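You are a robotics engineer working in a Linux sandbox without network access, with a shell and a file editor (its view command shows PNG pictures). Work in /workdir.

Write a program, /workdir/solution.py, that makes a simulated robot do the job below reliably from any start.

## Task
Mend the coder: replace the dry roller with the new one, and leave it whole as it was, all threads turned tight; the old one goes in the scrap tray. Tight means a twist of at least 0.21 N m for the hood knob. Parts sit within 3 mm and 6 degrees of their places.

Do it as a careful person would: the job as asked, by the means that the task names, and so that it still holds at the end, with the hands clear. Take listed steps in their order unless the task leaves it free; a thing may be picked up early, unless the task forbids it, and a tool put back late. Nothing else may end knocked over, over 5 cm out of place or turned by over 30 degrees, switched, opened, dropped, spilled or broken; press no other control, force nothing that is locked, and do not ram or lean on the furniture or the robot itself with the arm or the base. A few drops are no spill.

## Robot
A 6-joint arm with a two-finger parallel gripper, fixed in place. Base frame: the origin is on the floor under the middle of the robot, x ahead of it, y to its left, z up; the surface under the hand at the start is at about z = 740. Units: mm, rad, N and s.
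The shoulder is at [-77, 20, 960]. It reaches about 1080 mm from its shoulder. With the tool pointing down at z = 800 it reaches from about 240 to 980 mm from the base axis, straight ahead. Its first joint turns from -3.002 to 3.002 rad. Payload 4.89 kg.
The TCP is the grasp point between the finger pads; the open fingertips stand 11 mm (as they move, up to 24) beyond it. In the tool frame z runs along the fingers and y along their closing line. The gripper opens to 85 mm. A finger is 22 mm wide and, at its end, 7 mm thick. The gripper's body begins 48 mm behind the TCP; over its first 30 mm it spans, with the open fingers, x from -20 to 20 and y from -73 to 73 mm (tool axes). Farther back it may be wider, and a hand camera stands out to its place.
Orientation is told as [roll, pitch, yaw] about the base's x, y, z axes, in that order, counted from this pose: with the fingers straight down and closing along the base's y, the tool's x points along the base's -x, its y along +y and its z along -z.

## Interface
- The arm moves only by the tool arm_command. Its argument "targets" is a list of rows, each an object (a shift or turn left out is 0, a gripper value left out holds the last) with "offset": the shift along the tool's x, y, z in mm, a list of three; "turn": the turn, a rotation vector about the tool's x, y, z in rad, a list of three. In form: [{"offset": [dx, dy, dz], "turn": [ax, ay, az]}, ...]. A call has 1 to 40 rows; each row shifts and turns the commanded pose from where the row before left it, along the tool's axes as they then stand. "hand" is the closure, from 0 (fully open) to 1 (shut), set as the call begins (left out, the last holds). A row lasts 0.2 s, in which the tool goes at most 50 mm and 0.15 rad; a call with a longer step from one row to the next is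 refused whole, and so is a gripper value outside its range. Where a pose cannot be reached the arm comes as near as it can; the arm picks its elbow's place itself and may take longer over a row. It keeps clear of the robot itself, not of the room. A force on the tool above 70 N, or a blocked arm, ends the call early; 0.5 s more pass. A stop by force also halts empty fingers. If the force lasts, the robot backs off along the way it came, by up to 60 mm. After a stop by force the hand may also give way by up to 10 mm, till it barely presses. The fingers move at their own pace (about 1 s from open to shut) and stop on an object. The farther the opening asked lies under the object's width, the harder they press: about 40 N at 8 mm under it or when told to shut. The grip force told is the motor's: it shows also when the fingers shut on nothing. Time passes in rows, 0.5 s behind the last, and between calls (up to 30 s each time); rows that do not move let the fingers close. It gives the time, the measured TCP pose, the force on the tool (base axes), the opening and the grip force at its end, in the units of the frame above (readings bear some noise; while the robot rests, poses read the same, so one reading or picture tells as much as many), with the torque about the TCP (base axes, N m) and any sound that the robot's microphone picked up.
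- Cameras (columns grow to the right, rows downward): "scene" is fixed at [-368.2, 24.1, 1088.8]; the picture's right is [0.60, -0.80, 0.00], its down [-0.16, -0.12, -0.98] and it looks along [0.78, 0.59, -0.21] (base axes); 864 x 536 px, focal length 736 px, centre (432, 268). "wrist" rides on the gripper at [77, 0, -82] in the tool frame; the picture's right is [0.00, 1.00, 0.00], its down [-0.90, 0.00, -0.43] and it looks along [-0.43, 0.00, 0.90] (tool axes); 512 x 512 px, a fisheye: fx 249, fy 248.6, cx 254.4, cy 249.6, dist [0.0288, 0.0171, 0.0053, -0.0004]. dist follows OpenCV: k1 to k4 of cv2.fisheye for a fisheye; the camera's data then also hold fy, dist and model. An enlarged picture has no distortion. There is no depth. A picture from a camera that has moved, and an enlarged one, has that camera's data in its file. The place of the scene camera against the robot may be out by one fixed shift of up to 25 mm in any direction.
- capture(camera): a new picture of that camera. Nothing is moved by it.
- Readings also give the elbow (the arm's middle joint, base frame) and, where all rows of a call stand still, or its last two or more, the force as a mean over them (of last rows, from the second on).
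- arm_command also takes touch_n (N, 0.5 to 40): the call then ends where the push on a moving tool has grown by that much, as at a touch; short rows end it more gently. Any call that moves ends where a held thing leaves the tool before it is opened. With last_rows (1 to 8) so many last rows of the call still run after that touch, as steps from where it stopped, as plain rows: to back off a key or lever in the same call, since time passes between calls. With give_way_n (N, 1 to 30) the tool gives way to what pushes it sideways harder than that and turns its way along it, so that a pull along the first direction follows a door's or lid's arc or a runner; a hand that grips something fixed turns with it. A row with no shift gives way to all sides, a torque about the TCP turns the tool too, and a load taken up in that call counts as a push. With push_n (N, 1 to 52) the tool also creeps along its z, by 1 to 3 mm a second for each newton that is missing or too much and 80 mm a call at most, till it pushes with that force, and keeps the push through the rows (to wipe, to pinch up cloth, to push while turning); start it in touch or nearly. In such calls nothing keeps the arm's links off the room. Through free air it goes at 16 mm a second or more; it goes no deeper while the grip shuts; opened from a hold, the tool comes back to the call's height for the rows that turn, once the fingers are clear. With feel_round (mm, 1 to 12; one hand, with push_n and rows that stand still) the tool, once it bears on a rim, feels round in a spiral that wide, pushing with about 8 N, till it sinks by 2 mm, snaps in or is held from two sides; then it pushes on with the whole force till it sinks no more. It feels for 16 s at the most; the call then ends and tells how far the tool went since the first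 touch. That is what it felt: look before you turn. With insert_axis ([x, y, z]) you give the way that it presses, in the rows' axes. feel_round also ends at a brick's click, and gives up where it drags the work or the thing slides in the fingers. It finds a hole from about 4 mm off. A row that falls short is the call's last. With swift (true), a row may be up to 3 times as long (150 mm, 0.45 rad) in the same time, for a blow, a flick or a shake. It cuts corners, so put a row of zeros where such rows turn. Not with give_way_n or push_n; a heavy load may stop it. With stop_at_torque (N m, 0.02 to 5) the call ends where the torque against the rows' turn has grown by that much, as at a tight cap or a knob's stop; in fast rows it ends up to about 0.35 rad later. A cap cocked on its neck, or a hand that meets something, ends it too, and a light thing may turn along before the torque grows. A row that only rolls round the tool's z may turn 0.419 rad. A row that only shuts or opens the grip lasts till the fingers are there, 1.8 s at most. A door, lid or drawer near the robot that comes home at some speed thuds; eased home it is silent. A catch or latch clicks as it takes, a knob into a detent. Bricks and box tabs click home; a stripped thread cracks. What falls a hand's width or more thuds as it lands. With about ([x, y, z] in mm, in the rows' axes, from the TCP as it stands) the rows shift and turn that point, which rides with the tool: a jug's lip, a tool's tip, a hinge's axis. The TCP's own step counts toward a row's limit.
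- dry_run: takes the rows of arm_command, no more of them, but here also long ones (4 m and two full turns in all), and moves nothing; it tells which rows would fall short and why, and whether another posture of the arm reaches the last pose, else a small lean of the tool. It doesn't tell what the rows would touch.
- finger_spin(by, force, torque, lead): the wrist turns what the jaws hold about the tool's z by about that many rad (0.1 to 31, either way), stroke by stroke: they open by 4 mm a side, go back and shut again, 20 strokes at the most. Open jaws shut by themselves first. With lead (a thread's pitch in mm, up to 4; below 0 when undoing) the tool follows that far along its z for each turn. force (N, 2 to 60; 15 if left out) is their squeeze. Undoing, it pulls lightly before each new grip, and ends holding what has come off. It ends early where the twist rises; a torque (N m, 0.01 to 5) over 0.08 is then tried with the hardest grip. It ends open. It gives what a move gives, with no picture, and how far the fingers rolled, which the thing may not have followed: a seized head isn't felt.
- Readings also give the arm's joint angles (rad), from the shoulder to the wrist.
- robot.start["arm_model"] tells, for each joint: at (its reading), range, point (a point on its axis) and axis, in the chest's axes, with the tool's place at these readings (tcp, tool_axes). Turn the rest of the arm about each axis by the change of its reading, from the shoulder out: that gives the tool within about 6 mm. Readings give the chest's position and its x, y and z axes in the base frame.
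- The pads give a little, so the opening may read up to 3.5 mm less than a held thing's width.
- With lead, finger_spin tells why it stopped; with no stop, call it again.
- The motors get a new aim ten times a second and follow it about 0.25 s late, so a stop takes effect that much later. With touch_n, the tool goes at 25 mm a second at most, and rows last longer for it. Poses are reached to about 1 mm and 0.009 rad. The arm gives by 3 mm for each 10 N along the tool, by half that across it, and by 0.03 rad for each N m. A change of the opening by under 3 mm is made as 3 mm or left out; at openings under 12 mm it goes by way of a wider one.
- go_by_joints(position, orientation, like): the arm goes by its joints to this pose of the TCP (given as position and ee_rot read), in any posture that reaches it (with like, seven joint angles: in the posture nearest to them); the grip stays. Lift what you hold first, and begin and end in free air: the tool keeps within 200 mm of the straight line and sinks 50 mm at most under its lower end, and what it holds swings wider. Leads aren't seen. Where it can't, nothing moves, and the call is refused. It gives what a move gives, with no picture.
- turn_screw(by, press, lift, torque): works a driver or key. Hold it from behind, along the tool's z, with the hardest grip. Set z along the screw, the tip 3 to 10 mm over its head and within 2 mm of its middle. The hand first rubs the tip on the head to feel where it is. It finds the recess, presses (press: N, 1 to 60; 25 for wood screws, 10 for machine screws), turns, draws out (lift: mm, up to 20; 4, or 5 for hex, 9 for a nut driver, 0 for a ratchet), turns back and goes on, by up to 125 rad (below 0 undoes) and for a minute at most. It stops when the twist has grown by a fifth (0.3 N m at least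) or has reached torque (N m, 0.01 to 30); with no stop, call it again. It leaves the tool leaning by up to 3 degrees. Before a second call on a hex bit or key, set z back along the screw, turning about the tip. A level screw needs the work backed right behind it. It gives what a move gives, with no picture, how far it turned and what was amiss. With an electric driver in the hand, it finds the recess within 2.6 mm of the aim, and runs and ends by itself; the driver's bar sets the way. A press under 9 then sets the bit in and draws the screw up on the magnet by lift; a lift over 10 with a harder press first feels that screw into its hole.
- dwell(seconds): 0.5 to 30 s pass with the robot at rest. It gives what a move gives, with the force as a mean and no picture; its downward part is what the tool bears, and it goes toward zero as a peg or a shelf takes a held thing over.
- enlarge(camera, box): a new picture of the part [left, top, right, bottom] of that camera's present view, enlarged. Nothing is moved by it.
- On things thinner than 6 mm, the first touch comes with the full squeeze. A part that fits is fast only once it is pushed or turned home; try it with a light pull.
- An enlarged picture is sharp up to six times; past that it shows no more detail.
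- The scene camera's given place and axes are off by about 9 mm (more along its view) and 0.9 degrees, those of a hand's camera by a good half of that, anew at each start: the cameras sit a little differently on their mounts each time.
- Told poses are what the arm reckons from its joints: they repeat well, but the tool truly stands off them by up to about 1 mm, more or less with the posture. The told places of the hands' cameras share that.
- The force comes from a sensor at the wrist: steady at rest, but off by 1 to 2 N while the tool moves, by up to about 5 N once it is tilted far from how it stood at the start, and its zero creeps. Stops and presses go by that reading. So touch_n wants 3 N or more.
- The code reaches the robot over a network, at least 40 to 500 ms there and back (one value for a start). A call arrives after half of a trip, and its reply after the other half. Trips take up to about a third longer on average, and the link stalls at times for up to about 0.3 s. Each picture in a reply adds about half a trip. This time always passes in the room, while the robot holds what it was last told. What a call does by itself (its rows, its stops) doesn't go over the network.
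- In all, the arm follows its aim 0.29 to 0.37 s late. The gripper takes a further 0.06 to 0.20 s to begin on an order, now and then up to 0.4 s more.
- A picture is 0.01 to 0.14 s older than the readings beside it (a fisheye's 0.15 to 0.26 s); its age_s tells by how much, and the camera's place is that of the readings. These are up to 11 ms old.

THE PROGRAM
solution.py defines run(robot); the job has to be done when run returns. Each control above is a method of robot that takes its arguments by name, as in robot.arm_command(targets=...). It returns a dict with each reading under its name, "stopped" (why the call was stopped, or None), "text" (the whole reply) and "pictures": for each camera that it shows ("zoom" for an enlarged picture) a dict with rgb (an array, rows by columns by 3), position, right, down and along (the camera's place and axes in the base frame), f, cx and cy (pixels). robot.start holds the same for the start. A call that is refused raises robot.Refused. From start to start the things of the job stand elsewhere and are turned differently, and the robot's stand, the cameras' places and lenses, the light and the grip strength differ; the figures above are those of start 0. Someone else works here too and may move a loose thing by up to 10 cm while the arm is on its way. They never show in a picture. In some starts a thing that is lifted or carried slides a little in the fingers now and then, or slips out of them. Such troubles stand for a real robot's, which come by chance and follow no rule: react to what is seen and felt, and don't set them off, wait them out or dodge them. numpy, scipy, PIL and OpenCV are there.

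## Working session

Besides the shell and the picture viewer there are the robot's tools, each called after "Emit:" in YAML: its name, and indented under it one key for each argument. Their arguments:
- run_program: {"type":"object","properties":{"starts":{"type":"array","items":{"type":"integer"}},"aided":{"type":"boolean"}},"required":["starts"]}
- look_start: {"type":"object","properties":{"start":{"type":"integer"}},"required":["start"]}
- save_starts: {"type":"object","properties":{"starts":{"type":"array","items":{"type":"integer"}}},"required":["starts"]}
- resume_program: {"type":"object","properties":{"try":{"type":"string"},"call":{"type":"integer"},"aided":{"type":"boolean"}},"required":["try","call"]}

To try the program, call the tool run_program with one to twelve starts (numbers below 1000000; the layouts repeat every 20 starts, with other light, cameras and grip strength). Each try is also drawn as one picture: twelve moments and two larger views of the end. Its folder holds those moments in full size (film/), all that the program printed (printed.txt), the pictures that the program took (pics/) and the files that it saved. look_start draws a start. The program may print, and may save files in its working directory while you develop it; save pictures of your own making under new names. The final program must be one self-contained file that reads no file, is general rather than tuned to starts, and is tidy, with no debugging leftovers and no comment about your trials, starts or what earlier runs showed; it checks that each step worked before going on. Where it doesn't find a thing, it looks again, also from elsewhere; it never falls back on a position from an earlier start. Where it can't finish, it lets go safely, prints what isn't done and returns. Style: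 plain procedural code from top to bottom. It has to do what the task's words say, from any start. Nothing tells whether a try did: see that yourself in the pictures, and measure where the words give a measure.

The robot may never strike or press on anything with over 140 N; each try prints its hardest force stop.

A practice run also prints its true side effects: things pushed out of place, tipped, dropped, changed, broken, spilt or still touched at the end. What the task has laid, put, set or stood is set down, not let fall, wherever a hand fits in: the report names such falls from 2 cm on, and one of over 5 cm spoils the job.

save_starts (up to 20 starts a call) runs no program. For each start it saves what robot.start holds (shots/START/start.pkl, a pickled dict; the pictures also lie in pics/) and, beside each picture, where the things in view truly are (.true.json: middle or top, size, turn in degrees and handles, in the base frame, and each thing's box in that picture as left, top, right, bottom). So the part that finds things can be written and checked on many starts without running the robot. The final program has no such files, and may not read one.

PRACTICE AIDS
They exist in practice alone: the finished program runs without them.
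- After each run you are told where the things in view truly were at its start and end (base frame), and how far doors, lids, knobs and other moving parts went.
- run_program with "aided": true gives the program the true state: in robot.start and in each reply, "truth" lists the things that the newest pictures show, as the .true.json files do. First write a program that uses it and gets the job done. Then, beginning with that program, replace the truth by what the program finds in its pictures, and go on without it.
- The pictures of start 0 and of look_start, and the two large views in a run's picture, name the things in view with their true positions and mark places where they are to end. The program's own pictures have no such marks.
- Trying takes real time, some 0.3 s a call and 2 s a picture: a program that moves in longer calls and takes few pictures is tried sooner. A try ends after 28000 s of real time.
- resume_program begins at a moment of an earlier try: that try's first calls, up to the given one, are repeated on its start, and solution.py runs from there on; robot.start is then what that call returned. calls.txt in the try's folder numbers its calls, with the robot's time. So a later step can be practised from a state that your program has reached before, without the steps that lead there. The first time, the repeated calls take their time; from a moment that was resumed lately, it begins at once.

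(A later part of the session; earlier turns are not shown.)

View /workdir/w/a.png

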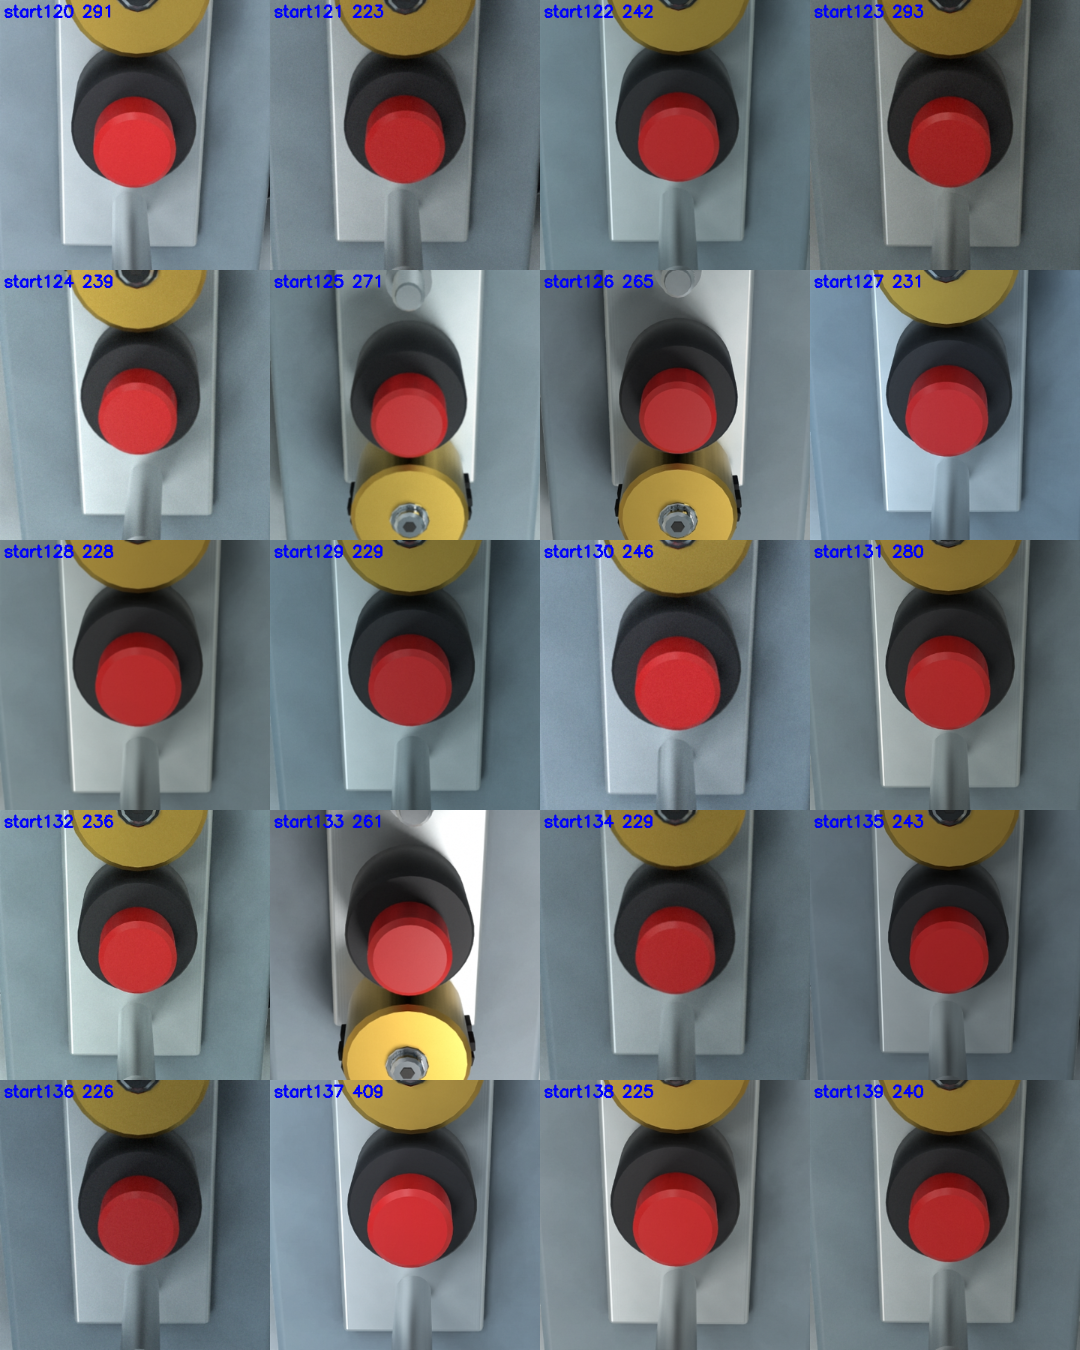

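View /workdir/runs/042_start130/film.png

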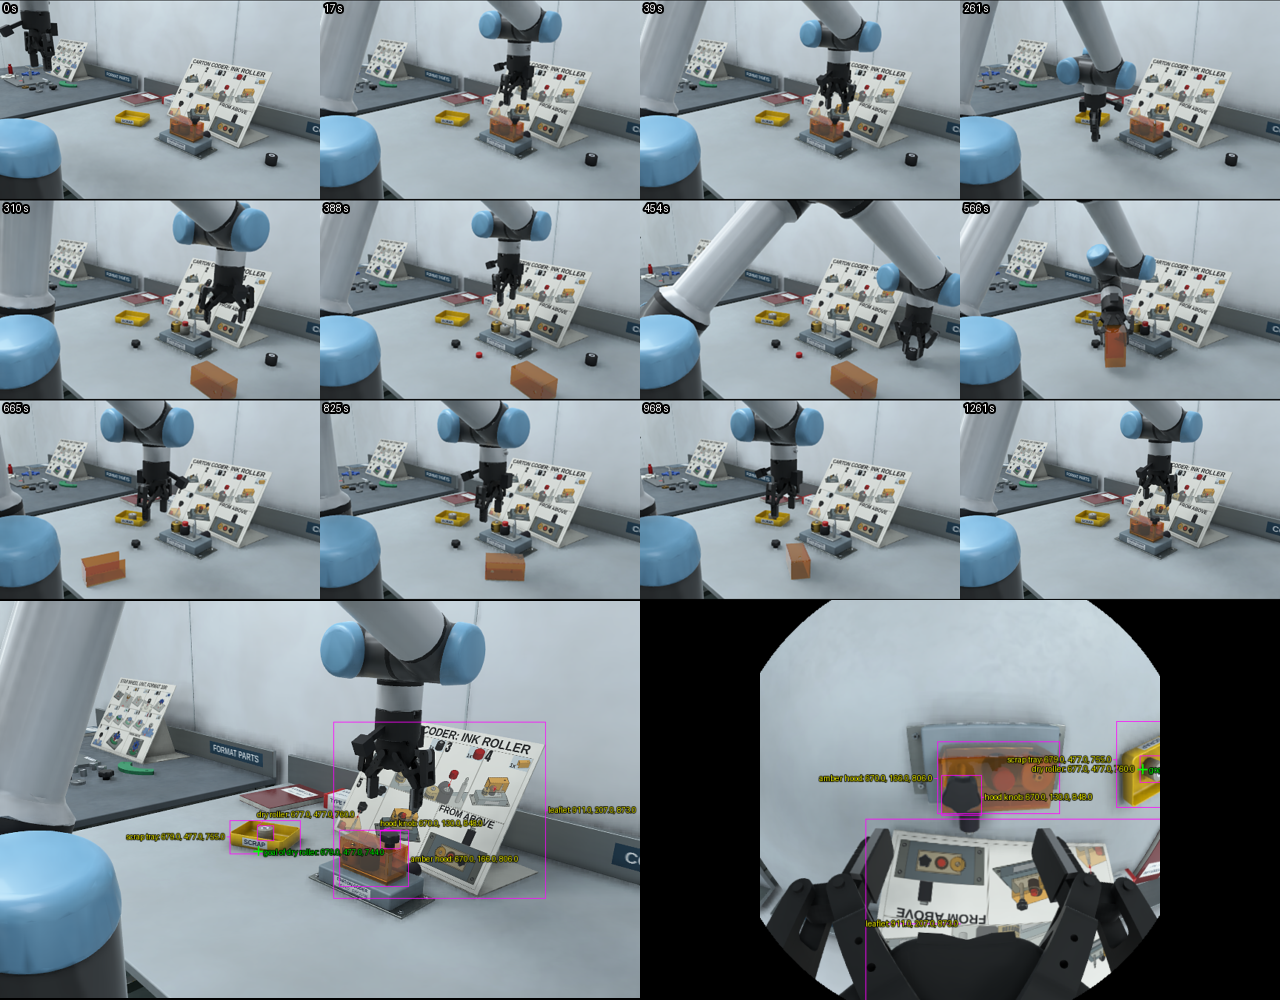

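```bash
cd /workdir; python - <<'E'
import glob,cv2,numpy as np
F=[f for f in sorted(glob.glob('runs/042_start130/pics/*.png')) if int(f.split('/')[-1][:3])>246]
print(len(F)); F=F[::2][:63]
ims=[]
for f in F:
    im=cv2.resize(cv2.imread(f),(200,200),interpolation=cv2.INTER_AREA); cv2.putText(im,f.split('/')[-1][:3],(3,16),0,.55,(255,0,0),2); ims.append(im)
while len(ims)%9: ims.append(ims[0]*0)
cv2.imwrite('w/b.png',np.vstack([np.hstack(ims[i:i+9]) for i in range(0,len(ims),9)]))
E
```

```text
107
```

View /workdir/w/b.png

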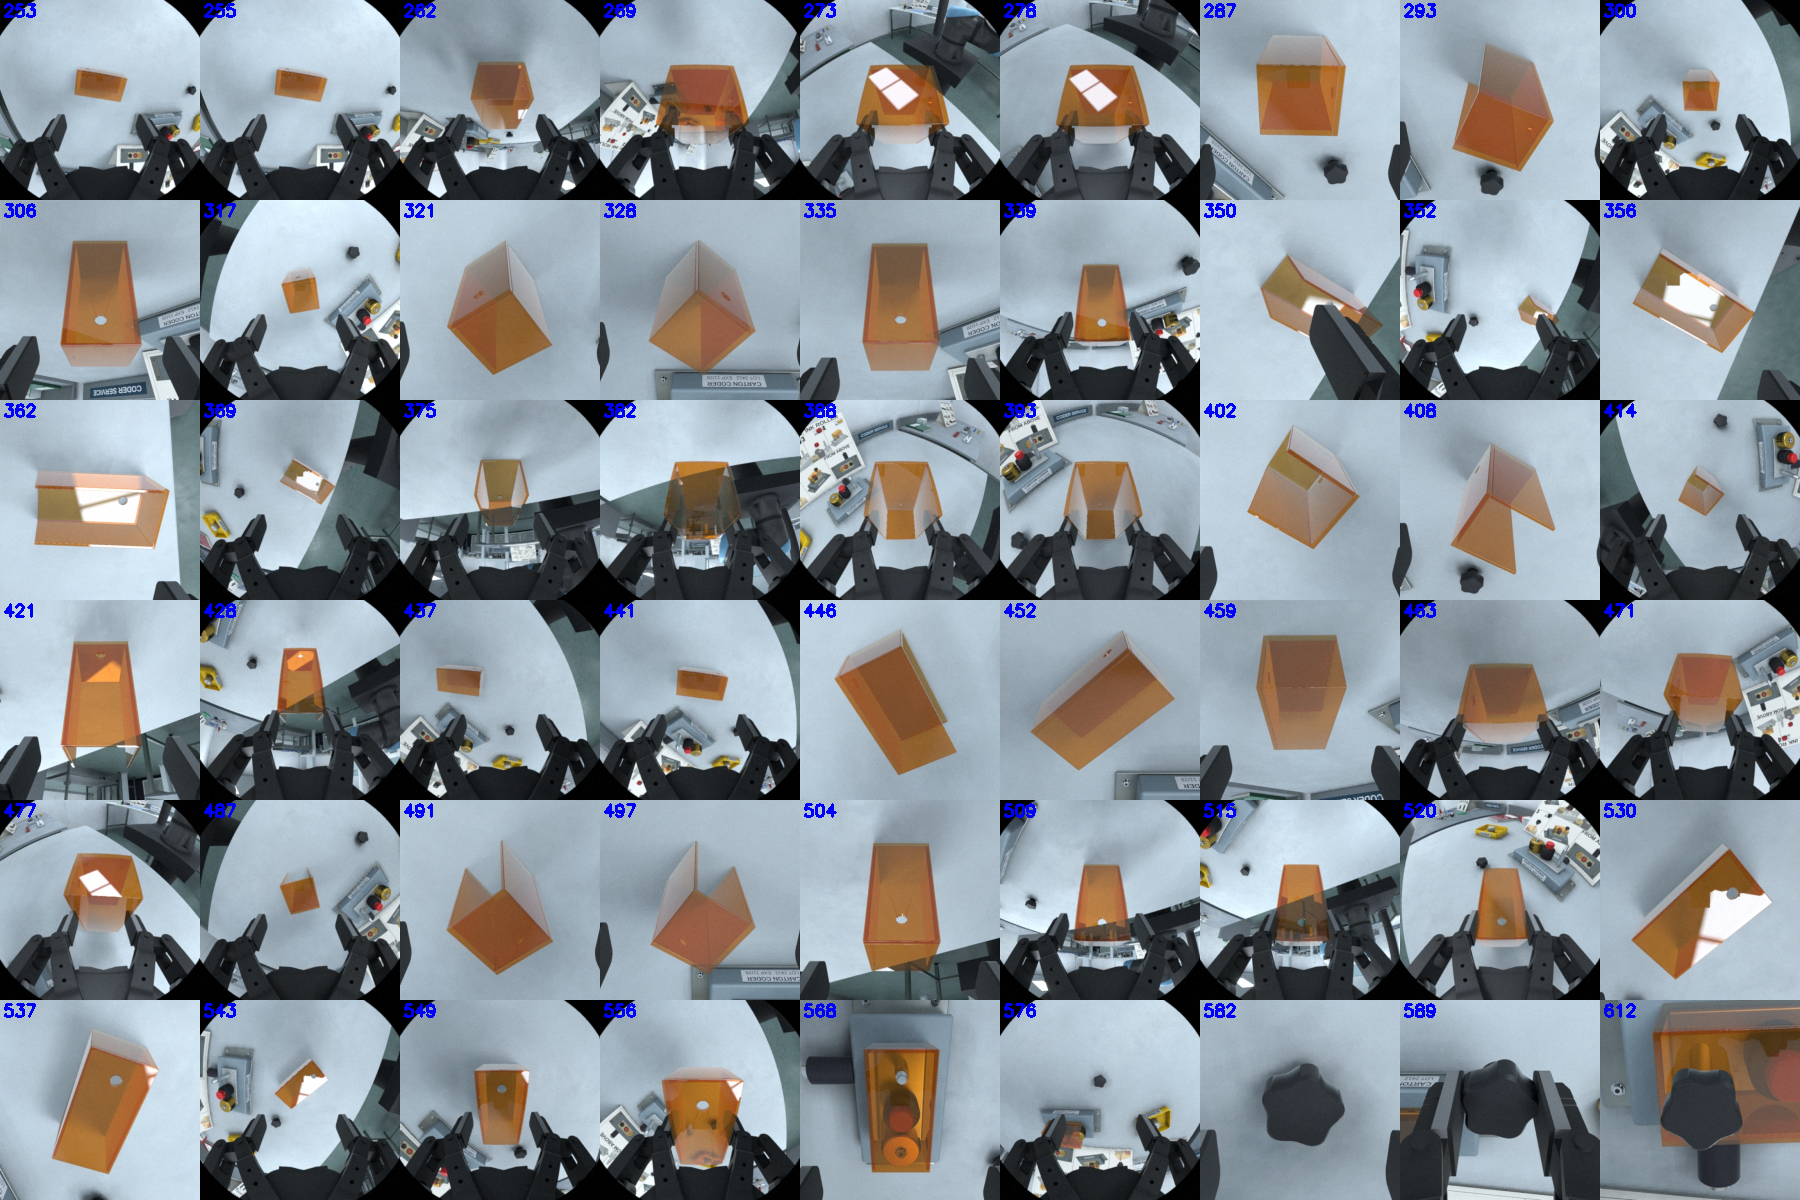

